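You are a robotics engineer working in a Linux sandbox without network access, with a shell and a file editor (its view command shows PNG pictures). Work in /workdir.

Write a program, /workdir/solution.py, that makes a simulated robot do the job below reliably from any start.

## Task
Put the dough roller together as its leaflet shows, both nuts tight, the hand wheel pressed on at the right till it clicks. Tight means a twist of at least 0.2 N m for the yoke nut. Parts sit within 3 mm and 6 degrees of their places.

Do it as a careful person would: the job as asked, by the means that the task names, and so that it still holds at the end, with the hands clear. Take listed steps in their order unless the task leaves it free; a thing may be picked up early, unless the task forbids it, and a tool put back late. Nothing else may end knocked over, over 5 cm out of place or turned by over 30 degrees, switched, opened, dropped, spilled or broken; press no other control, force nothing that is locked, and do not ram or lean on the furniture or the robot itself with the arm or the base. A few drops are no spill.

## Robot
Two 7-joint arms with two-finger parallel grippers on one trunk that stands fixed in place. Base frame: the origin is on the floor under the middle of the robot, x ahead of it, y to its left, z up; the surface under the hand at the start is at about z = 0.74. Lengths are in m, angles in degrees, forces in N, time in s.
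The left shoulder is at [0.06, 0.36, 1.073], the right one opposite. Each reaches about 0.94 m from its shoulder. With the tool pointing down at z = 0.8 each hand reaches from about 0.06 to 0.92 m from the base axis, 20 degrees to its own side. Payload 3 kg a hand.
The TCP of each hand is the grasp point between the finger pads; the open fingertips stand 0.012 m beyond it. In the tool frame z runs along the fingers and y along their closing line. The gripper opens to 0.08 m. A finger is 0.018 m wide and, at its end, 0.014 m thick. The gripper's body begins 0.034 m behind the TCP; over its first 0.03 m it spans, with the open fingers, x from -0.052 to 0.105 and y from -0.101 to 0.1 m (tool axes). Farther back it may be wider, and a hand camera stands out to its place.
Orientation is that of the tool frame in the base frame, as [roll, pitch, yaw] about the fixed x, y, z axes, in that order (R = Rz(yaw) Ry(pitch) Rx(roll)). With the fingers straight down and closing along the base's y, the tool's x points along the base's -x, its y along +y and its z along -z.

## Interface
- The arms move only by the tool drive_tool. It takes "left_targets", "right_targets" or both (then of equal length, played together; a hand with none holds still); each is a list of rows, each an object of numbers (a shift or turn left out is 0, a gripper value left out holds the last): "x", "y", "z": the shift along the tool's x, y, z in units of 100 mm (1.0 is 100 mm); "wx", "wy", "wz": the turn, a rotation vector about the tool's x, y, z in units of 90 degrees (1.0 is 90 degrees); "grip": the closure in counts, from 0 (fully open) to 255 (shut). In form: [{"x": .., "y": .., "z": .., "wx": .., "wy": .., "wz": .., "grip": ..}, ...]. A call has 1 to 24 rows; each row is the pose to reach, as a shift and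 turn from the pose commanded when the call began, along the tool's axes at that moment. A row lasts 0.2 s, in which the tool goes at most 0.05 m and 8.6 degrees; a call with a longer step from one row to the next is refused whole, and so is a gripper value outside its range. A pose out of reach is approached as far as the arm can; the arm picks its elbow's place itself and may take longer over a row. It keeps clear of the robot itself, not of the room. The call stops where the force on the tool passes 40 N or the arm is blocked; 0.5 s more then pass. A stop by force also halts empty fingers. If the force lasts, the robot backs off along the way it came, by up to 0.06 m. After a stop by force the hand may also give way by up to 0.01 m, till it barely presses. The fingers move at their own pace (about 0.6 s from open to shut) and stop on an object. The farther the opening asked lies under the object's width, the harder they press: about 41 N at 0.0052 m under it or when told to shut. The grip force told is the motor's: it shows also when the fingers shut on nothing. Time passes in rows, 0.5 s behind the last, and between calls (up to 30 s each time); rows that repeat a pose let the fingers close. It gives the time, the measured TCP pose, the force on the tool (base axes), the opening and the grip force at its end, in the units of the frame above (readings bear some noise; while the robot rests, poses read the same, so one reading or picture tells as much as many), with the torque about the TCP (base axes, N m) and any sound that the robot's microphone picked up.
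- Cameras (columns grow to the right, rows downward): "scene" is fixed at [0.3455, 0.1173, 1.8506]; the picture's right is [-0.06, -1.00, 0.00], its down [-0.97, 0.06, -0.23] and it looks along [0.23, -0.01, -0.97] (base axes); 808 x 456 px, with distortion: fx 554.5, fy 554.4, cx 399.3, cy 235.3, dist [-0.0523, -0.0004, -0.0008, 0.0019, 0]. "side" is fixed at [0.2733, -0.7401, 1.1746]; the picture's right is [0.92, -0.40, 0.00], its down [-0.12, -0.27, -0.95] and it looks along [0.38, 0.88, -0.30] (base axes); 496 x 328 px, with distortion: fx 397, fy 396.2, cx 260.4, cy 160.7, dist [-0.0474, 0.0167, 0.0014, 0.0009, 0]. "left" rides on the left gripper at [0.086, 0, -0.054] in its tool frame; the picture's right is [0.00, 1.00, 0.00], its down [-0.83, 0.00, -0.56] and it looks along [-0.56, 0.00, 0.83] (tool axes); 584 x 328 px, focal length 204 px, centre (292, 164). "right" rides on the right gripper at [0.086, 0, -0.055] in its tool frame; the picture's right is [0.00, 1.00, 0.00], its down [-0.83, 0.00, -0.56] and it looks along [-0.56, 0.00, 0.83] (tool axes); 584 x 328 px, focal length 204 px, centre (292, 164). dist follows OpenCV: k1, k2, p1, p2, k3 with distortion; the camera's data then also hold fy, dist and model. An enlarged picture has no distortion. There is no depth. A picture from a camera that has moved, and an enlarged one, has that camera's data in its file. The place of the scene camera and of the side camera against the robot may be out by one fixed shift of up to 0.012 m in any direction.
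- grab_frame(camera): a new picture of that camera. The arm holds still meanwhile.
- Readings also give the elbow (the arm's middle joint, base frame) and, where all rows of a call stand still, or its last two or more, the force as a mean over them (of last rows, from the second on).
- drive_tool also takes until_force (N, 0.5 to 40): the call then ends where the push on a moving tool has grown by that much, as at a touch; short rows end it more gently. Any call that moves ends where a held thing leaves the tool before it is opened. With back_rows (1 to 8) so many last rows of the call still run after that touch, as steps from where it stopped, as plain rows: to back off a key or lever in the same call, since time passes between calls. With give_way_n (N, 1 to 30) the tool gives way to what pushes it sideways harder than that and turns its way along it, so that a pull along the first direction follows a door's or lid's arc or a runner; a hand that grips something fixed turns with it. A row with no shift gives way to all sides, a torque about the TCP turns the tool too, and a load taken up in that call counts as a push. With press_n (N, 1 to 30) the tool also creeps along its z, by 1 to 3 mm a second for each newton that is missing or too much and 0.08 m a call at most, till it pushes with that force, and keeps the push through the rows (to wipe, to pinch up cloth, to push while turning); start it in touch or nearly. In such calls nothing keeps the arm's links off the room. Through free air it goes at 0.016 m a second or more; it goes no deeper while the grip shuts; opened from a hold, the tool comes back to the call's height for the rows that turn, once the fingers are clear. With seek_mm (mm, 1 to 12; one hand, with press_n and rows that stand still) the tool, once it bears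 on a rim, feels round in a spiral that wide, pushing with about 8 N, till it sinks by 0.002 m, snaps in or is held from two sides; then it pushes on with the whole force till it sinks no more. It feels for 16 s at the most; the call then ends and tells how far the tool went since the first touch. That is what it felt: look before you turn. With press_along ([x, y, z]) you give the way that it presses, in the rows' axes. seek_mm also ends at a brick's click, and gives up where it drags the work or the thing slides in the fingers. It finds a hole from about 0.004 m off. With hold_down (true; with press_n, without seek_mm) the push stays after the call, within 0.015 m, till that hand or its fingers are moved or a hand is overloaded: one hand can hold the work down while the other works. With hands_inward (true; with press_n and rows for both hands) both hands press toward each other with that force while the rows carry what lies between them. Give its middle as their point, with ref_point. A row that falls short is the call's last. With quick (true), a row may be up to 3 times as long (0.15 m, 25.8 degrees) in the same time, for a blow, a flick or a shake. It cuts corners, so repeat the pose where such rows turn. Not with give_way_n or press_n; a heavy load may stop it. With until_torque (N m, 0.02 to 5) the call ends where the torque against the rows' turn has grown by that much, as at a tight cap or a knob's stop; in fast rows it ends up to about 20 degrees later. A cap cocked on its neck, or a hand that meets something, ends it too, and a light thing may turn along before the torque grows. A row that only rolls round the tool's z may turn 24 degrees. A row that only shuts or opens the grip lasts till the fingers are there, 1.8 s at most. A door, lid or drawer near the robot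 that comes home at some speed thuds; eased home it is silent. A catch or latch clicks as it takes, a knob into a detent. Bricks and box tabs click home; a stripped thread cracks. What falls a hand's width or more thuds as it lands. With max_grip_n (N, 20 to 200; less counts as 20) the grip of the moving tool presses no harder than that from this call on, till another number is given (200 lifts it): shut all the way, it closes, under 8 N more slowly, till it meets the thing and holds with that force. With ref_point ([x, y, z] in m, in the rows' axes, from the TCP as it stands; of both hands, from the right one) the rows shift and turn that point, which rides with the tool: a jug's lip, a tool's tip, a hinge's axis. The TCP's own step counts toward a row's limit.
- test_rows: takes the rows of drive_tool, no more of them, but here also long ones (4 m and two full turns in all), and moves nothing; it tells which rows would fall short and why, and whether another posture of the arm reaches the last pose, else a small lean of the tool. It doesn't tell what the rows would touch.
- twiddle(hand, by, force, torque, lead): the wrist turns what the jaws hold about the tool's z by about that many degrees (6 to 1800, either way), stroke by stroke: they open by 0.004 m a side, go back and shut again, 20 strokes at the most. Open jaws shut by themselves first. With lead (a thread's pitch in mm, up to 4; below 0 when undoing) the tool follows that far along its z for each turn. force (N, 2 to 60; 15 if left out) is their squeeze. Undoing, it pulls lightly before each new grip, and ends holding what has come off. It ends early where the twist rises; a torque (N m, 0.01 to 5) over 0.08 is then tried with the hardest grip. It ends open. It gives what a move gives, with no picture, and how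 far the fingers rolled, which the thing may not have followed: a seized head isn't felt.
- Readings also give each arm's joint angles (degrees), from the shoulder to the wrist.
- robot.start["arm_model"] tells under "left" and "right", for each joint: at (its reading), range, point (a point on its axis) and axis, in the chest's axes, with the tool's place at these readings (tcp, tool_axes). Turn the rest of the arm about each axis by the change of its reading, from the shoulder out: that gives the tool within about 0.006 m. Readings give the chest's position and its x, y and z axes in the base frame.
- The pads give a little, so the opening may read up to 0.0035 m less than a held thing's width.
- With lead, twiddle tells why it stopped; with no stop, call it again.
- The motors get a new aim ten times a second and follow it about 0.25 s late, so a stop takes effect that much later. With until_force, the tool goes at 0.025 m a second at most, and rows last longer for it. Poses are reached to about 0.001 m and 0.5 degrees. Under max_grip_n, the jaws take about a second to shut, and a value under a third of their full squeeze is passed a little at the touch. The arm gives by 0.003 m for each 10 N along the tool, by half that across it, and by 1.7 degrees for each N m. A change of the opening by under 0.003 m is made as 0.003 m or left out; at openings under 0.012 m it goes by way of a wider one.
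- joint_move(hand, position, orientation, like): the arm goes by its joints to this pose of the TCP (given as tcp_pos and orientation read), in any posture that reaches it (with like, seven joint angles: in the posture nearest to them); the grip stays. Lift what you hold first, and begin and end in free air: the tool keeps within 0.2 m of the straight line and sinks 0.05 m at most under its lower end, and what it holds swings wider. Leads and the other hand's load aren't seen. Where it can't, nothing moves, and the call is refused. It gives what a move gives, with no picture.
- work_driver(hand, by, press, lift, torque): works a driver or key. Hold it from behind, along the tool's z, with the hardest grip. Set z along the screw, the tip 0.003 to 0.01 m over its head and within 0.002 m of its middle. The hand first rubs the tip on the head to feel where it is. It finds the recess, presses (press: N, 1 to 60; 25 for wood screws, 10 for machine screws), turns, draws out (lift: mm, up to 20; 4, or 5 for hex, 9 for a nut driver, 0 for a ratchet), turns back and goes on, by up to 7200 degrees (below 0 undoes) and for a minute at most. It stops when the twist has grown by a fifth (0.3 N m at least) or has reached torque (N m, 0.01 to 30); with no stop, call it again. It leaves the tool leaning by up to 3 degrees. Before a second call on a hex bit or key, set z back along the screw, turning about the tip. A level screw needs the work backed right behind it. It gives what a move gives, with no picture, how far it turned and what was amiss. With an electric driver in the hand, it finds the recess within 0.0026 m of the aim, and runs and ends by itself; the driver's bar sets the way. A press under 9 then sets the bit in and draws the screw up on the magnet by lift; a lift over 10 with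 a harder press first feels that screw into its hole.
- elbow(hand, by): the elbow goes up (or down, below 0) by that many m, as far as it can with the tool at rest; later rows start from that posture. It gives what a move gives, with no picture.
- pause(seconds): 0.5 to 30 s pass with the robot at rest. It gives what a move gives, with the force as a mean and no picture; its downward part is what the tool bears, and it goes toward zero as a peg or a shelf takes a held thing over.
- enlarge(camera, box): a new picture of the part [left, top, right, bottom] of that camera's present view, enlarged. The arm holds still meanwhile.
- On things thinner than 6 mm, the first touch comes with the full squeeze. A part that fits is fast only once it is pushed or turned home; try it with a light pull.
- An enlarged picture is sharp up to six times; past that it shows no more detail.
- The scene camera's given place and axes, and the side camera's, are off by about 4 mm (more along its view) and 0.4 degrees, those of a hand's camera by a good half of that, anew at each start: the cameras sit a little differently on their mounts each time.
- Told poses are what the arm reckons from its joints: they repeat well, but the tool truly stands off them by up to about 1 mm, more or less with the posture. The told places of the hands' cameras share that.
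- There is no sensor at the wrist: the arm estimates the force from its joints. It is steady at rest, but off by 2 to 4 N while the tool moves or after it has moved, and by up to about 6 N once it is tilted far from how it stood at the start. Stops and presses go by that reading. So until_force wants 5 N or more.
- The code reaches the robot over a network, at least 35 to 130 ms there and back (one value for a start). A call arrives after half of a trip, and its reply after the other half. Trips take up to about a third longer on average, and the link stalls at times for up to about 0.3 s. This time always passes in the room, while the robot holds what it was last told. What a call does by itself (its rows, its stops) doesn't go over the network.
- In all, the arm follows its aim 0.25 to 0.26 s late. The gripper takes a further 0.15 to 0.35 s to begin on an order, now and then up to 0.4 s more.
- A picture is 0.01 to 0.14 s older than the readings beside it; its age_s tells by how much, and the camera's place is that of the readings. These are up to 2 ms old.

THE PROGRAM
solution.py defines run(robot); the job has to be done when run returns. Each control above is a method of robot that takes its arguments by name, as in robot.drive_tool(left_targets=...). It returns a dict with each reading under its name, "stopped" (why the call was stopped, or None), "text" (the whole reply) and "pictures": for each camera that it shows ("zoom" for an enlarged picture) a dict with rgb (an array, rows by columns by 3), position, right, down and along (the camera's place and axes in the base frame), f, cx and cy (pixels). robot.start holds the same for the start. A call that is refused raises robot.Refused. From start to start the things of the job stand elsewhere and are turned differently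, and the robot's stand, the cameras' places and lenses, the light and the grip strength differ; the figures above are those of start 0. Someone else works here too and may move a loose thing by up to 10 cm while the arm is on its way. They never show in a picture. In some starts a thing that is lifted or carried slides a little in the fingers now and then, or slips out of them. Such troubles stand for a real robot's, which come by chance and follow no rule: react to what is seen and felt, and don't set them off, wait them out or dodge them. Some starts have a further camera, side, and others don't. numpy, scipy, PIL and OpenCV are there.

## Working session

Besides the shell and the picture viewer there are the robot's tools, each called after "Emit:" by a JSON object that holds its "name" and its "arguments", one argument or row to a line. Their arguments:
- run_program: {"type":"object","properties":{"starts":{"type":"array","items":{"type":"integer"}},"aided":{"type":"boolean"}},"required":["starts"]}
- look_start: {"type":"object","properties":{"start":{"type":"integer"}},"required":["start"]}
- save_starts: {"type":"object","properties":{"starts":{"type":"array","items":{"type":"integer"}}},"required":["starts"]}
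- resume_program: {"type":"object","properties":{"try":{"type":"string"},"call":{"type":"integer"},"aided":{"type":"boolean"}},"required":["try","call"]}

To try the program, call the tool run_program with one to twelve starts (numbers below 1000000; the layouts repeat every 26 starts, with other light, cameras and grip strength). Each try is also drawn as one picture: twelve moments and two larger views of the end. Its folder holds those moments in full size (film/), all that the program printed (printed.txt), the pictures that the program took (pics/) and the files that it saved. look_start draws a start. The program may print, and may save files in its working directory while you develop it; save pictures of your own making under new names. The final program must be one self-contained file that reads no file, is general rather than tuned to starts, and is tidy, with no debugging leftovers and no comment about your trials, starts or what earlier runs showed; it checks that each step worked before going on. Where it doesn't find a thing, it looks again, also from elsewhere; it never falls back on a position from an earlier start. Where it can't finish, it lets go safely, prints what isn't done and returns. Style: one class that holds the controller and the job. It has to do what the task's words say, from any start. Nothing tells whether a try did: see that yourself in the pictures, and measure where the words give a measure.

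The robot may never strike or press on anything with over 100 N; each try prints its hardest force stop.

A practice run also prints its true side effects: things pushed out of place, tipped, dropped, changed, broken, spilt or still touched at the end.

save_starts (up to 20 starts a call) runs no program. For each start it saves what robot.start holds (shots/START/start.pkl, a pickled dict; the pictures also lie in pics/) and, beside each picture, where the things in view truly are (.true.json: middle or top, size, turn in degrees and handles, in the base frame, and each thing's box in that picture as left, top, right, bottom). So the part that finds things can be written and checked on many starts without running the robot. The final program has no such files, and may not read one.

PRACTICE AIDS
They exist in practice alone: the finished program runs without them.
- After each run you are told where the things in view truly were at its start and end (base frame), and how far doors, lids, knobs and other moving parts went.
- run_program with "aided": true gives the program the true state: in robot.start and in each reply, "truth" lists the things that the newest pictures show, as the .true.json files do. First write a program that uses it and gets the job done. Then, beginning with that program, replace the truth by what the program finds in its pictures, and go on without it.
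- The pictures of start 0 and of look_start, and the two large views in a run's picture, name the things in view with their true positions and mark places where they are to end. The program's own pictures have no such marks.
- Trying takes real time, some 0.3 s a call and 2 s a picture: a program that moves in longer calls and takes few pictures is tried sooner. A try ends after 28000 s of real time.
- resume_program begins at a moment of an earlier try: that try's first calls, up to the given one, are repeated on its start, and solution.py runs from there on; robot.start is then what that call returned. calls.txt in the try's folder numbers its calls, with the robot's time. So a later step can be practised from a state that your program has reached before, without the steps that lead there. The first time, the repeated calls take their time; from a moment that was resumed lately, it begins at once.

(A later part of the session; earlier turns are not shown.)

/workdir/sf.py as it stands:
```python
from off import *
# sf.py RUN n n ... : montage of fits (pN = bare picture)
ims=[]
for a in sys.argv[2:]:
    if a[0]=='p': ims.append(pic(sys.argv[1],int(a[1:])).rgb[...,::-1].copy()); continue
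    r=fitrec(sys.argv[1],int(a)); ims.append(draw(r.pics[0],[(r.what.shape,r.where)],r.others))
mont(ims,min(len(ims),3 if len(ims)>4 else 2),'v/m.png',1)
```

```bash
cd /workdir; for s in 8 12; do echo "=== $s"; python3 lg.py 025_start$s | cut -c1-520 | tail -n 32; done
```

```text
=== 8

<move bearing left cost 3.9 lift 26.9 w 24/40 to S(-75.0 0.0 55.7 | 0.0 0.0 #116 L0.62/61 f0.4 f0.9 S0.56/53,F0.49 f0.7 S0.59/60,F0.51 f0.4 f0.3 C0.46/25 [ 0.07 -0.25 -0.26] 
<move bearing left cost 4.2 lift 27.0 w 24/40 to S(75.0 0.0 55.7 | 0.0 0.0  #140 L0.67/81 f0.6 f0.4 S0.61/64,F0.53 f0.2 S0.51/43,F0.54 f0.7 f1.0 C0.44/30 [ 0.26  0.65 -0.01] 
<move drive roller left cost 0.1 lift 0.0 w 36/52 to S(0.0 0.0 66.7 | 12.0  #164 L0.34/39 **locate FAILED cpu 1.** **review #171 t163** 
<move drive roller left cost 0.7 lift 0.0 w 36/52 to S(0.0 0.0 66.7 | -12.0 #233 L0.21/18 **locate FAILED cpu 1.** **review #239 t233** 
<move drive roller left cost 0.7 lift 0.0 w 36/52 to S(0.0 0.0 66.7 | -12.0 #262 L0.36/38 **locate FAILED cpu 1.** **review #269 t265** 
<move drive roller left cost 0.5 lift 0.0 w 36/52 to S(0.0 0.0 66.7 | 6.0 0 #331 L0.21/8 **locate FAILED cpu 1.** **review #337 t338** 
<move drive roller left cost 1.1 lift 0.0 w 36/52 to S(0.0 0.0 66.7 | 6.0 0 #360 L0.34/42 f0.3 f0.5 S0.39/53|0.46/62,F0.50 f0.5 S0.45/61,F0.53 f0.1 f0.9 C0.37/47 [-0.8  -0.17  0.36] 
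<move spacer left cost 0.9 lift 0.0 w 24/40 to S(-75.0 0.0 85.0 | 0.0 0.0 0 #384 L0.65/64 f0.4 **take FAILED cpu 0.0** **review #396 t410** **locate FAILED cpu 1.** 
<move spacer left cost 1.1 lift 0.0 w 24/40 to S(-75.0 0.0 85.0 | 0.0 0.0 1 #418 L0.56/66 f0.7 f0.5 S0.57/75,F0.51 f0.6 S0.56/68,F0.53 f0.6 f1.3 C0.57/54 [-0.06 -0.08  0.09] 
<move spacer left cost 3.4 lift 0.0 w 24/40 to S(75.0 0.0 85.0 | 0.0 0.0 18 #441 L0.64/82 f0.2 f0.3 S0.50/40,F0.50 f0.6 S0.50/34,F0.49 f5.0 f0.7 S0.50/33|0.43/39,F0.48 f3.4 f0.6 S0.53/39,F0.48 f4.6 f0.2 S0.53/39,F0.47 f5.7 f1.2 S0.50/36,F0.47 f6.9 f0.4 S0.51/35|0.51/41,F0.48 f5.1 f0.3 S0.52/38,F0.49 f5.0 f0.8 S0.50/39,F0.46 f6.5 f1.3 S0.50/38,F0.49 f6.9 f0.9 S0.54/43,F0.47 f5.4 **insert FAILED cpu 11** **review #515 t531** 
held <move spacer left cost 0.9 lift 0.0 w 24/40 to S(75.0 0.0 85.0 | 0.0 0 #534 S0.49/42|0.50/50,F0.54 f1.2 S0.52/40|0.52/46,F0.51 f5.3 f0.7 S0.52/43,F0.51 f6.3 f0.6 S0.54/44,F0.51 f5.9 f0.7 S0.53/43|0.55/52,F0.51 f5.5 f0.2 S0.52/38,F0.52 f6.6 f1.0 S0.53/42|0.54/52,F0.52 f5.5 f1.2 S0.52/46,F0.51 f5.5 f0.4 S0.53/46,F0.50 f6.6 f1.2 S0.53/45,F0.51 f7.2 f0.3 S0.53/47,F0.52 f6.0 **insert FAILED cpu 11** **review #598 t600** 
held <move spacer left cost 0.9 lift 0.0 w 24/40 to (370.7 708.8 771.5 | 0. #617 f1.0 L0.57/76 
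<move spacer left cost 0.4 lift 0.0 w 24/40 to S(75.0 0.0 85.0 | 0.0 0.0 18 #624 L0.60/84 f0.3 f0.9 S0.61/72,F0.49 f0.3 S0.58/68,F0.48 f0.2 f1.9 C0.45/54 [-0.11  0.12  0.48] 
<move pressure roller left cost 0.0 lift 0.0 w 36/52 to S(0.0 0.0 103.3 | 6 #647 L0.47/66 f0.8 f0.4 S0.34/32,F0.52 f1.0 S0.48/54,F0.56 f0.3 f2.1 C0.48/51 [ 0.37 -0.53  1.16] 
<move yoke right cost 0.9 lift 0.0 w 20/36 to (549.8 188.5 757.2 | 0.0 0.0  #671 L0.82/104 f0.8 f0.4 f2.0 L0.68/71 
<move yoke left cost 0.4 lift 0.0 w 60/76 to S(75.0 0.0 116.6 | 0.0 0.0 180 #690 L0.44/54 f0.3 f0.5 S0.73/88,F0.46 f0.7 S0.66/85,F0.44 f0.6 f1.8 C0.81/107 [-0.32 -0.15  1.13] 
<move yoke left cost 1.5 lift 0.0 w 20/36 to (549.8 148.5 757.2 | 0.0 0.0 - #715 L0.61/67 f0.9 f0.5 f2.5 L0.74/90 
<move yoke left cost 0.2 lift 0.0 w 60/76 to S(-75.0 0.0 116.6 | 0.0 0.0 18 #732 L0.54/59 f0.3 f0.2 S0.57/52,F0.44 f0.3 S0.52/54,F0.47 f0.7 f2.1 C0.73/95 [ 0.28 -0.33 -0.09] 
<move nut left cost 0.8 lift 0.0 w 28/44 to S(75.0 19.2 129.6 | 0.0 0.0 -60 #755 L0.46/33 f0.4 f1.0 S0.46/27,F0.42 f0.8 S0.40/26,F0.44 f5.0 !776 twiddle left  fingers rolled: 1030.0 / strokes: 7 !777 twiddle left  fingers rolled: 920.0 / strokes: 6 !778 twiddle left  fingers rolled: 845.0 / strokes: 8 !779 twiddle left  fingers rolled: 578.0 / strokes: 7 !780 twiddle left the twist at the wrist rose to the torque asked for fingers rolled: 481.0 / strokes: 7 C0.42/30 [ 0.16  0.12  0.28] 
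<move nut left cost 2.3 lift 0.0 w 28/44 to S(-75.0 19.2 129.6 | 0.0 0.0 0. #782 L0.60/54 f0.3 f0.5 S0.36/31,F0.50 f0.5 S0.33/29,F0.46 f5.2 !803 twiddle left  fingers rolled: 1100.0 / strokes: 7 !804 twiddle left  fingers rolled: 910.0 / strokes: 6 !805 twiddle left the twist at the wrist rose to the torque asked for fingers rolled: 217.0 / strokes: 4 C0.58/49 [ 0.01 -0.02  0.44] 
<move chute left cost 0.7 lift 0.0 w 14/30 to S(0.0 -48.0 84.7 | 0.0 0.0 0. #807 L0.70/155 f0.6 f0.4 S0.57/114,F0.42 f0.4 S0.59/110,F0.29 f0.4 f1.1 C0.38/115 [-0.4  -0.18 -0.12] 
<move chute left cost 0.8 lift 0.0 w 14/30 to S(0.0 48.0 84.7 | 0.0 0.0 180 #830 L0.68/146 f0.6 f0.3 S0.55/103,F0.50 f0.2 S0.54/101,F0.42 f0.2 f1.2 C0.56/106 [-0.07 -0.03 -0.13] 
<move hand wheel right cost 0.4 lift 0.0 w 11/27 to S(101.8 0.0 66.7 | 20.0 #853 L0.53/126 f0.8 f0.9 !866 test_rows right  right hand would fall short: row 16, 17 (row 16: the arm would meet the other arm; short by 0.03  **travel FAILED cpu 0.** **insert FAILED cpu 0.** **review #866 t1461** 
held <move hand wheel right cost 0.1 lift 0.0 w 12/27 to S(101.8 0.0 66.7 | #879 !881 test_rows right  right hand would fall short: row 23, 24 (row 23: the arm would meet the other arm; short by 0.057 **travel FAILED cpu 0.** **insert FAILED cpu 0.** **review #881 t1474** 
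held <move hand wheel right cost 0.1 lift 0.0 w 12/27 to S(101.8 0.0 66.7 | #892 !894 test_rows right  right hand would fall short: row 23, 24 (row 23: the arm would meet the other arm; short by 0.058 **travel FAILED cpu 0.** **insert FAILED cpu 0.** **review #894 t1482** 
held <move hand wheel right cost 0.1 lift 0.0 w 12/27 to S(101.8 0.0 66.7 | #905 !907 test_rows right  right hand would fall short: row 23, 24 (row 23: the arm would meet the other arm; short by 0.057 **travel FAILED cpu 0.** **insert FAILED cpu 0.** **review #907 t1489** 
held <move hand wheel right cost 0.1 lift 0.0 w 12/27 to S(101.8 0.0 66.7 | #918 !920 test_rows right  right hand would fall short: row 23, 24 (row 23: the arm would meet the other arm; short by 0.058 **travel FAILED cpu 0.** **insert FAILED cpu 0.** **review #920 t1496** 
held <move hand wheel right cost 0.1 lift 0.0 w 12/27 to S(101.8 0.0 66.7 | #931 f2.1
=== 12

<move bearing left cost 4.7 lift 33.8 w 24/40 to S(-75.0 0.0 55.7 | 0.0 0.0 #73 L0.59/61 f0.5 f0.4 S0.64/84,F0.62 f0.8 S0.66/84,F0.66 f0.2 f0.3 C0.58/38 [-0.1   0.05 -0.18] 
<move bearing left cost 5.2 lift 0.0 w 32/48 to (598.5 240.1 762.0 | 0.0 0. #96 L0.64/92 f0.2 f0.6 f3.3 L0.61/84 
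<move bearing left cost 4.4 lift 31.5 w 24/40 to S(75.0 0.0 55.7 | 0.0 0.0  #112 L0.58/58 f0.7 f0.9 S0.63/79,F0.60 f0.4 S0.64/74,F0.57 f0.5 f0.8 C0.55/32 [ 0.04  0.38 -0.09] 
<move drive roller left cost 0.4 lift 0.5 w 36/52 to S(0.0 0.0 66.7 | 0.0 0 #137 L0.40/60 f0.8 f0.6 S0.49/49,F0.59 f0.9 S0.47/48,F0.66 f0.3 f0.4 C0.36/73 [ 0.45 -0.46  0.2 ] 
<move spacer left cost 0.3 lift 0.0 w 24/40 to S(-75.0 0.0 85.0 | 0.0 0.0 1 #160 L0.68/84 f1.1 f0.5 S0.59/81,F0.58 f0.4 S0.57/74,F0.60 f0.2 f1.6 C0.58/57 [ 0.35  0.06  0.25] 
<move spacer left cost 7.2 lift 10.1 w 24/40 to S(75.0 0.0 85.0 | 180.0 0.0 #183 L0.76/73 f0.4 f0.5 S0.60/56,F0.52 f0.5 S0.62/55,F0.50 f0.7 f0.7 C0.61/54 [ 0.03 -0.29 -0.56] 
<move pressure roller left cost 0.0 lift 0.0 w 36/52 to S(0.0 0.0 103.3 | 0 #209 L0.62/89 f0.4 f0.6 S0.51/70,F0.53 f1.0 S0.51/74,F0.58 f0.4 f2.0 C0.42/58 [-0.03  0.13  0.71] 
<move yoke left cost 1.1 lift 0.0 w 60/76 to S(-75.0 0.0 116.6 | 0.0 0.0 0. #235 L0.71/94 f0.5 f0.3 S0.55/74,F0.57 f0.6 S0.53/76,F0.57 f0.2 f0.4 C0.72/101 [ 0.1   0.02 -0.49] 
<move yoke left cost 1.8 lift 0.0 w 60/76 to S(75.0 0.0 116.6 | 0.0 0.0 0.0 #259 L0.65/82 f0.6 f0.5 S0.53/85,F0.48 f1.0 S0.57/87,F0.53 f0.3 f1.6 C0.70/84 [-0.06  0.09  0.25] 
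<move nut left cost 0.7 lift 0.0 w 28/44 to S(75.0 19.2 129.6 | 0.0 0.0 -20 #284 L0.44/30 f0.3 f1.1 S0.46/36,F0.53 f0.8 S0.43/33,F0.54 f4.3 !303 twiddle left  fingers rolled: 980.0 / strokes: 6 !304 twiddle left  fingers rolled: 900.0 / strokes: 6 !305 twiddle left  fingers rolled: 553.0 / strokes: 7 !306 twiddle left  fingers rolled: 630.0 / strokes: 8 !307 twiddle left the twist at the wrist rose to the torque asked for fingers rolled: 618.0 / strokes: 9 C0.59/54 [-0.1   0.08  0.38] 
<move nut left cost 0.8 lift 0.0 w 28/44 to S(-75.0 19.2 129.6 | 0.0 0.0 0. #309 L0.66/60 f0.7 f0.9 S0.29/30,F0.52 f0.8 S0.29/27,F0.51 f4.9 !329 twiddle left  fingers rolled: 1040.0 / strokes: 7 !330 twiddle left  fingers rolled: 900.0 / strokes: 6 !331 twiddle left the twist at the wrist rose to the torque asked for fingers rolled: 438.0 / strokes: 7 C0.52/41 [ 0.05  0.21  0.39] 
<move chute left cost 0.6 lift 0.0 w 14/30 to S(0.0 48.0 84.7 | 0.0 0.0 180 #333 L0.80/189 f0.6 f0.2 S0.56/123,F0.58 f0.6 S0.56/104,F0.32 f0.5 f1.5 C0.80/139 [ 0.69 -0.58  0.19] 
<move chute left cost 1.7 lift 0.0 w 14/30 to S(0.0 -48.0 84.7 | 0.0 0.0 18 #356 L0.75/170 f0.7 f0.4 S0.66/140,F0.53 f0.5 S0.67/143,F0.48 f0.8 f1.2 C0.71/162 [-0.26  0.23  0.62] 
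<move hand wheel left cost 0.1 lift 0.0 w 11/27 to S(101.8 0.0 66.7 | 15.0  #379 L0.56/130 f0.3 f1.0 S0.47/103,F0.42 f2.9 S0.38/31,F0.36 f4.6 f6.0 **insert FAILED cpu 2.** **review #401 t1033** 
held <move hand wheel left cost 0.5 lift 0.0 w 12/27 to S(101.8 0.0 66.7 |  #412 S0.46/94,F0.46 f3.1 **insert FAILED cpu 1.** **review #418 t1050** 
held <move hand wheel left cost 1.3 lift 0.0 w 12/27 to S(101.8 0.0 66.7 |  #429 S0.46/90,F0.49 f1.0 S0.00/0,F0.56 **insert FAILED cpu 1.** **review #437 t1066** 
held <move hand wheel left cost 1.3 lift 0.0 w 12/27 to S(101.8 0.0 66.7 |  #448 S0.48/100,F0.44 f2.7 S0.00/0,F0.56 **insert FAILED cpu 2.** **review #456 t1084** 
held <move hand wheel left cost 1.3 lift 0.0 w 12/27 to S(101.8 0.0 66.7 |  #467 S0.48/100,F0.43 f2.3 S0.00/0,F0.30 **insert FAILED cpu 1.** **review #475 t1102** 
held <move hand wheel left cost 1.3 lift 0.0 w 12/27 to S(101.8 0.0 66.7 |  #486 f2.8
```

```bash
cd /workdir; awk '/> plan #379/,/> review #401/' runs/025_start12/log.txt | cut -c1-250; awk '/> plan_held #429/,/> review #437/' runs/025_start12/log.txt | cut -c1-250
```

```text
> plan #379 t1001 [<hand wheel (595.7 83.5 790.6 | -0.0 -0.0 -89.9)>]
< plan <move hand wheel left cost 0.1 lift 0.0 w 11/27 grasp (22.0 36.3 4.8 | -165.0 0.0 -180.0) to S(101.8 0.0 66.7 | 15.0 0.0 0.0)> cpu 0.4
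   . 383  (461.2 367.8 915.9 | 179.9 -7.8 179.5) F [0.7, 0.4, 1.0] T [-0.06, 0.25, -0.04] w 26.6
> locate #384 t1007 left <hand wheel (595.7 83.5 790.6 | -0.0 -0.0 -89.9)>
   fit232 p385 hand wheel 0.55/128 (595.8 82.4 790.8 | 2.8 0.4 -89.8) d [1.11 0.09 0.25 2.84 0.38 0.04] n4
   fit233 p385 hand wheel 0.56/130 (595.9 82.5 791.0 | 3.5 0.3 -89.8) d [-0.07  0.12  0.15  0.69 -0.03  0.07] n3
   rec234 p385 hand wheel 0.53/124 (595.7 82.3 790.8 | 0.1 0.2 -90.0)
> take #385 t1007
   . 387 9 (632.0 60.6 797.6 | -168.2 -0.3 90.2) F [0.7, -0.6, 0.8] T [0.0, 0.3, 0.12] w 26.6
   feel left 0.3 [-0.  -0.1  0.3] wrist err [ 7. 10. -2.] [-5. 16.  1.] bend 65 str 600 Q left [12.3, 45.1, 16.5, 93.9, -8.4, 53.4, -58.8]
   . 388  (631.9 60.7 797.5 | -168.6 0.0 90.2) F [0.0, -0.2, 1.2] T [-0.01, 0.28, 0.11] w 11.1
   . 389 16 (632.1 60.5 826.5 | -168.6 0.0 90.2) F [1.7, -0.5, 0.3] T [-0.09, 0.18, -0.16] w 11.1
   feel left 1.0 [-0.2 -0.2  1. ] wrist err [ 6.  9. -1.] [-5. 15.  1.] bend 67 str 597 Q left [11.7, 41.7, 17.2, 95.1, -7.8, 55.1, -59.0]
> insert #389 t1018
 > sight #391 t1020
    fit235 p392 hand wheel 0.47/103 (523.3 289.0 931.8 | 14.7 0.9 -89.7) d [0.93 0.75 1.85 0.   0.72 0.38] n1
    fit236 p392 hand wheel 0.48/106 (523.3 289.1 932.0 | 14.7 0.7 -89.6) d [0.79 0.88 2.03 0.01 0.56 0.52] n36
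    fit237 p392 frame 0.42/20 (524.5 419.9 751.3 | -0.2 0.2 -91.2) d [ 0.28  0.48  0.1   0.   -0.   -0.91] n1
    fit238 p392 frame 0.50/23 (527.0 419.8 751.3 | -0.2 0.2 -91.3) d [ 0.32  3.    0.12  0.   -0.01 -0.95] n1
 < sight True cpu 1.2
   . 394 9 (554.9 271.6 844.0 | -179.9 0.7 88.4) F [0.0, -1.5, 0.7] T [0.01, 0.22, 0.06] w 11.1
   ! 395 drive_tool left stopped in row 3 (left hand): the force on the tool changed by as much as was asked; the commanded pose now li 
   . 395 9 (555.0 272.5 832.2 | -179.9 0.5 88.5) F [-1.3, -0.6, 3.3] T [0.01, 0.14, -0.02] w 11.1
   feel left 2.9 [ 0.54 -0.15 -2.88] wrist err [4. 9. 0.] [-7. 12.  0.] bend 38 str 416 Q left [-4.1, 18.0, 13.0, 136.6, -8.1, 26.0, -75.9]
 > sight #395 t1028
    fit239 p396 hand wheel 0.38/31 (522.0 294.4 820.4 | 14.8 0.3 -91.0) d [-0.18  0.05 -0.18 -0.   -0.14 -0.11] n1
    fit240 p396 hand wheel 0.40/31 (522.0 294.7 820.4 | 14.8 0.1 -91.5) d [-0.48  0.05 -0.21  0.   -0.46 -0.56] n36
    fit241 p396 frame 0.36/27 (524.3 419.0 750.9 | -0.2 0.2 -90.6) d [ 0.94 -0.19 -0.41 -0.03  0.02  0.67] n1
    fit242 p396 frame 0.39/23 (521.4 417.3 751.2 | -0.2 0.2 -88.8) d [ 2.67 -2.99 -0.09 -0.01 -0.01  2.43] n1
 < sight True cpu 0.8
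   ! 399 drive_tool left stopped in row 6 (left hand): the force on the tool changed by as much as was asked; the commanded pose now li 
   . 399 9 (556.5 279.9 827.6 | -179.8 1.3 88.5) F [-1.5, -1.5, 1.2] T [0.04, -0.1, 0.06] w 10.7
   feel left 4.6 [-4.34 -0.08  1.37] wrist err [ 4. 10. -0.] [-8. 12. -0.] bend 37 str 417 Q left [-5.6, 18.8, 13.4, 136.5, -7.1, 25.4, -77.9]
   ! 401 drive_tool left stopped in row 2 (left hand): the force on the tool changed by as much as was asked; the commanded pose now li 
   . 401 9 (557.0 277.2 829.2 | -179.9 1.2 88.6) F [-0.7, -1.8, 2.7] T [0.05, -0.01, 0.05] w 10.7
   feel left 6.0 [ 5.97 -0.61 -0.24] wrist err [ 4.  9. -0.] [-8. 11. -0.] bend 37 str 417 Q left [-5.2, 18.7, 13.5, 136.4, -7.2, 25.6, -77.4]
< insert FAILED cpu 2.0
> review #401 t1033
> plan_held #429 t1054 <move hand wheel left cost 0.5 lift 0.0 w 12/27 grasp (21.3 35.3 3.0 | -165.1 0.9 179.7) to S(101.8 0.0 66.7 | 20.0 0.0 0.0)> 1
< plan_held <move hand wheel left cost 1.3 lift 0.0 w 12/27 grasp (21.2 35.4 2.4 | -165.0 2.4 179.8) to S(101.8 0.0 66.7 | 25.0 0.0 0.0)> cpu 0.8
> insert #429 t1054
 > sight #431 t1059
    fit251 p432 hand wheel 0.46/90 (525.5 289.1 932.6 | 25.3 0.3 -90.7) d [ 0.15  0.43  0.03  0.01 -0.   -0.14] n1
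    fit252 p432 hand wheel 0.46/92 (525.5 289.1 932.7 | 25.3 0.2 -90.7) d [ 0.13  0.45  0.04  0.05 -0.02 -0.14] n36
    fit253 p432 frame 0.49/22 (524.0 419.8 751.1 | -0.2 0.2 -89.2) d [-0.   -0.18  0.02 -0.   -0.01  1.05] n1
    fit254 p432 frame 0.44/23 (520.9 419.7 751.4 | -0.2 0.2 -89.3) d [ 0.14 -3.35  0.3  -0.01 -0.02  0.91] n1
 < sight True cpu 1.1
   . 434 9 (556.5 272.6 852.7 | 170.1 1.7 89.4) F [0.5, -2.5, 0.8] T [0.13, 0.25, 0.24] w 11.1
   . 435 9 (556.6 273.9 834.7 | 170.1 1.5 90.0) F [-1.9, 1.5, 2.6] T [0.01, -0.02, 0.14] w 11.1
   feel left 1.0 [ 0.68  0.58 -0.52] wrist err [4. 9. 1.] [-8. 12. -2.] bend 23 str 385 Q left [1.7, 16.5, 6.7, 142.7, -9.5, 11.1, -72.8]
 > sight #435 t1066
    fit255 p436 hand wheel 0.00/0 (525.4 294.5 818.0 | 24.9 0.7 -89.0) d [ 0. -0.  0. -0. -0.  0.] n1
    fit256 p436 hand wheel 0.00/0 (525.4 294.5 818.0 | 24.9 0.7 -89.0) d [ 0. -0.  0. -0. -0.  0.] n36
    fit257 p436 frame 0.56/19 (524.5 418.0 751.1 | -0.2 0.2 -89.9) d [ 1.78  0.47 -0.    0.   -0.   -0.69] n1
    fit258 p436 frame 0.58/22 (525.2 418.5 751.0 | -0.2 0.2 -90.4) d [ 1.28  1.16 -0.06  0.   -0.   -1.21] n1
 < sight False cpu 0.7
< insert FAILED cpu 1.9
> review #437 t1066
```

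```bash
cd /workdir; export OMP_NUM_THREADS=1; python3 sf.py 025_start12 235 237 239 241 255 257
```

```text
(no output)
```

View /workdir/v/m.png

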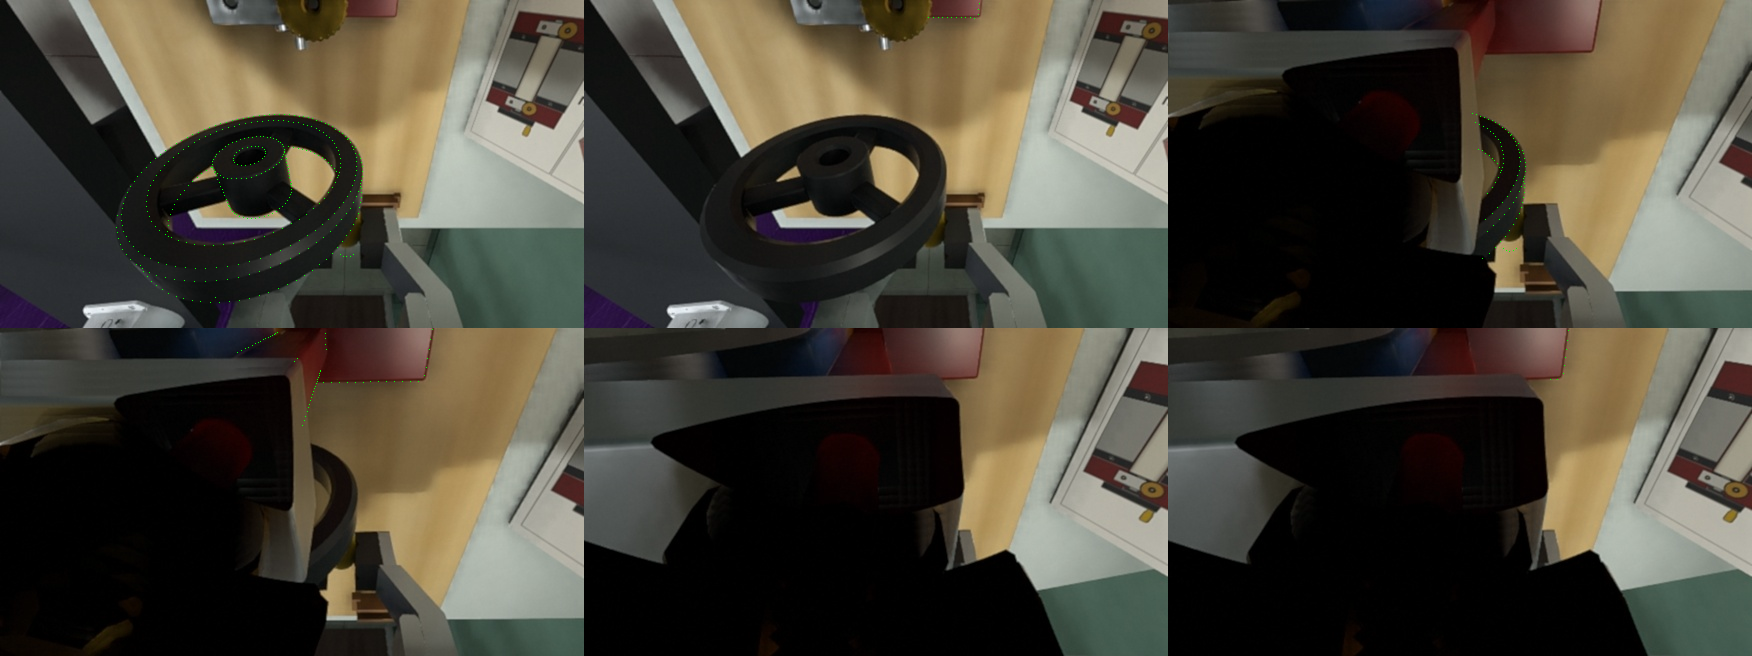

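```bash
cd /workdir; export OMP_NUM_THREADS=1; grep -A4 "locate #.*left <drive" runs/025_start8/log.txt | cut -c1-200; awk '/> plan #441/,/> sight #46[0-9]/' runs/025_start8/log.txt | cut -c1-220 | head -50
```

```text
> locate #170 t163 left <drive roller (564.5 644.9 770.5 | -0.0 -0.6 -89.8)>
   fit113 p171 drive roller 0.32/36 (565.1 644.4 771.4 | -0.0 -0.2 -89.9) d [ 0.5   0.59  0.84 -0.    0.37 -0.11] n4
   fit114 p171 drive roller 0.34/39 (565.1 644.3 771.7 | -0.0 -0.1 -89.9) d [ 0.08  0.03  0.27 -0.    0.13 -0.  ] n2
   rec115 p171 drive roller 0.33/38 (565.2 644.2 772.0 | 0.0 -0.3 -89.9)
< locate FAILED cpu 1.1
--
> locate #238 t233 left <drive roller (568.4 642.9 765.0 | 0.2 -5.2 -92.6)>
   fit181 p239 drive roller 0.25/14 (566.1 644.3 765.6 | -0.0 -5.1 -90.4) d [-1.15 -2.38  0.69 -0.02  0.14  2.19] n4
   fit182 p239 drive roller 0.21/18 (566.2 644.0 765.1 | -0.1 -5.7 -89.7) d [ 0.22  0.16 -0.58 -0.   -0.6   0.66] n2
   rec183 p239 drive roller 0.18/-7 (565.7 648.4 771.7 | -0.0 0.4 90.1)
< locate FAILED cpu 1.2
--
> locate #268 t265 left <drive roller (564.5 644.8 770.6 | -0.0 -0.6 -89.9)>
   fit217 p269 drive roller 0.36/37 (566.0 646.0 770.6 | -0.0 -0.6 -89.9) d [-1.11  1.45  0.09  0.    0.03 -0.04] n4
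   fit218 p269 drive roller 0.36/38 (566.0 646.0 770.7 | -0.0 -0.5 -89.9) d [-0.04  0.01  0.06  0.    0.03 -0.01] n2
   rec219 p269 drive roller 0.37/38 (566.0 646.2 771.1 | 0.0 -0.4 -89.9)
< locate FAILED cpu 1.2
--
> locate #336 t338 left <drive roller (568.1 643.1 765.8 | 0.1 -4.3 -92.0)>
   fit285 p337 drive roller 0.21/8 (566.8 643.5 764.3 | -0.0 -4.0 -90.8) d [-0.41 -1.3  -1.44 -0.    0.32  1.14] n4
   fit286 p337 drive roller 0.21/8 (566.8 643.5 764.1 | -0.0 -4.0 -90.9) d [-0.04  0.01 -0.2  -0.    0.04 -0.03] n2
   rec287 p337 drive roller 0.30/41 (566.4 646.3 767.7 | 0.0 -3.8 90.6)
< locate FAILED cpu 1.2
--
> locate #366 t368 left <drive roller (564.5 644.8 770.6 | -0.0 -0.6 -89.8)>
   fit321 p367 drive roller 0.34/41 (565.8 645.7 770.5 | 0.0 -0.6 -89.9) d [-0.89  1.23 -0.06  0.   -0.02 -0.06] n4
   fit322 p367 drive roller 0.34/42 (565.8 645.7 770.5 | -0.0 -0.6 -89.9) d [-0.    0.   -0.02 -0.   -0.02  0.  ] n2
   rec323 p367 drive roller 0.35/41 (565.9 645.9 771.0 | 0.0 -0.5 -89.9)
> take #367 t368
> plan #441 t458 [<spacer (319.1 413.7 769.2 | -0.7 0.2 29.1)>]
< plan <move spacer left cost 3.4 lift 0.0 w 24/40 grasp (0.0 4.5 17.1 | 180.0 30.0 90.0) to S(75.0 0.0 85.0 | 0.0 0.0 180.0)> cpu 0.2
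   . 445  (579.8 407.0 923.8 | 179.5 -7.7 93.1) F [0.3, -0.7, -0.2] T [0.21, -0.09, -0.02] w 39.8
> locate #446 t466 left <spacer (319.1 413.7 769.2 | -0.7 0.2 29.1)>
   fit385 p447 spacer 0.63/79 (320.5 414.1 769.8 | -0.5 0.3 28.8) d [ 1.34 -0.32  0.54  0.18  0.09 -0.39] n4
   fit386 p447 spacer 0.64/82 (320.3 414.4 770.0 | -0.4 0.4 28.7) d [-0.02  0.32  0.2   0.15  0.06 -0.05] n1
   rec387 p447 spacer 0.64/82 (320.2 414.5 770.0 | -0.3 0.4 28.7)
> take #447 t466
   . 449 9 (318.3 418.6 787.2 | -179.6 30.2 119.0) F [0.0, 0.6, 0.1] T [-0.03, 0.04, 0.17] w 39.8
   feel left 0.2 [ 0.13  0.12 -0.17] wrist err [18.  0.  5.] [17. 20. -6.] bend 32 str 227 Q left [-112.1, -35.2, 101.8, 168.7, 99.8, 62.8, -163.2]
   . 450  (318.2 418.8 787.2 | -179.6 30.2 118.9) F [0.2, 0.3, -0.2] T [-0.02, 0.13, 0.18] w 23.7
   . 451 16 (318.3 418.8 817.5 | -179.7 30.2 118.9) F [1.2, -0.5, -2.0] T [-0.17, 0.13, -0.03] w 23.7
   feel left 0.3 [ 0.1 -0.  -0.3] wrist err [25. -3.  9.] [27. 24. -5.] bend 34 str 206 Q left [-99.0, -34.7, 87.0, 171.2, 93.3, 63.1, -157.6]
> insert #451 t474
 > sight #453 t476
    fit388 p454 spacer 0.50/40 (432.3 400.9 910.8 | 1.5 -0.7 2.2) d [ 0.61  0.25  0.48  1.13 -0.78 -0.94] n1
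    fit389 p454 spacer 0.53/44 (431.8 402.4 911.3 | -0.6 -0.6 -0.2) d [ 0.14  1.72  1.03 -0.96 -0.6  -3.34] n36
    fit390 p454 frame 0.50/196 (507.0 405.8 751.7 | -0.3 0.1 -176.4) d [ 0.18 -0.04 -0.87 -0.01 -0.07  0.18] n1
    fit391 p454 frame 0.50/196 (507.0 405.8 751.7 | -0.3 0.1 -176.4) d [ 0.18 -0.04 -0.87 -0.01 -0.07  0.19] n1
 < sight True cpu 1.1
   . 456 9 (431.4 405.3 903.6 | -179.3 30.6 94.5) F [1.6, 0.9, -0.6] T [-0.29, 0.11, -0.1] w 23.7
   feel left 0.6 [ 0.32  0.09 -0.47] wrist err [ 26. -23.  14.] [52.  8. -3.] bend 58 str 318 Q left [-98.2, -34.7, 80.8, 150.7, 67.4, 74.1, -152.2]
 > sight #456 t479
    fit392 p457 spacer 0.50/34 (432.0 400.7 886.7 | 0.3 -0.1 2.7) d [-0.16  0.06 -0.15 -0.07 -0.   -0.54] n1
    fit393 p457 spacer 0.51/35 (431.7 400.7 886.7 | 0.4 -0.0 1.3) d [-0.48  0.15 -0.15 -0.02  0.1  -1.9 ] n36
    fit394 p457 frame 0.49/160 (507.0 406.0 751.8 | -0.3 0.1 -176.6) d [ 0.05 -0.24  0.05 -0.01 -0.06 -0.17] n1
    fit395 p457 frame 0.49/160 (507.0 406.0 751.8 | -0.3 0.1 -176.6) d [ 0.05 -0.26  0.05 -0.01 -0.06 -0.17] n1
 < sight True cpu 1.0
   ! 460 drive_tool left stopped in row 5 (left hand): the force on the tool changed by as much as was asked; the commanded pose now li 
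   . 460 9 (430.8 405.4 895.4 | -179.1 30.8 95.2) F [0.8, 0.0, -1.7] T [-0.17, 0.04, -0.04] w 23.7
   feel left 5.0 [-0.53 -0.17 -4.98] wrist err [ 27. -22.  14.] [52.  9. -4.] bend 56 str 317 Q left [-100.1, -34.4, 83.1, 150.8, 68.4, 73.4, -152.6]
   . 462 9 (431.5 406.2 903.7 | -179.1 30.3 95.7) F [1.1, -1.1, -1.2] T [0.01, 0.27, -0.11] w 23.7
   feel left 0.7 [ 0.23  0.62 -0.27] wrist err [ 26. -23.  14.] [53.  9. -4.] bend 57 str 317 Q left [-98.1, -35.0, 80.7, 150.9, 67.8, 74.0, -151.4]
 > sight #462 t484
```

```bash
cd /workdir; export OMP_NUM_THREADS=1; python3 sf.py 025_start8 114 182 287 388 392 394
```

```text
(no output)
```

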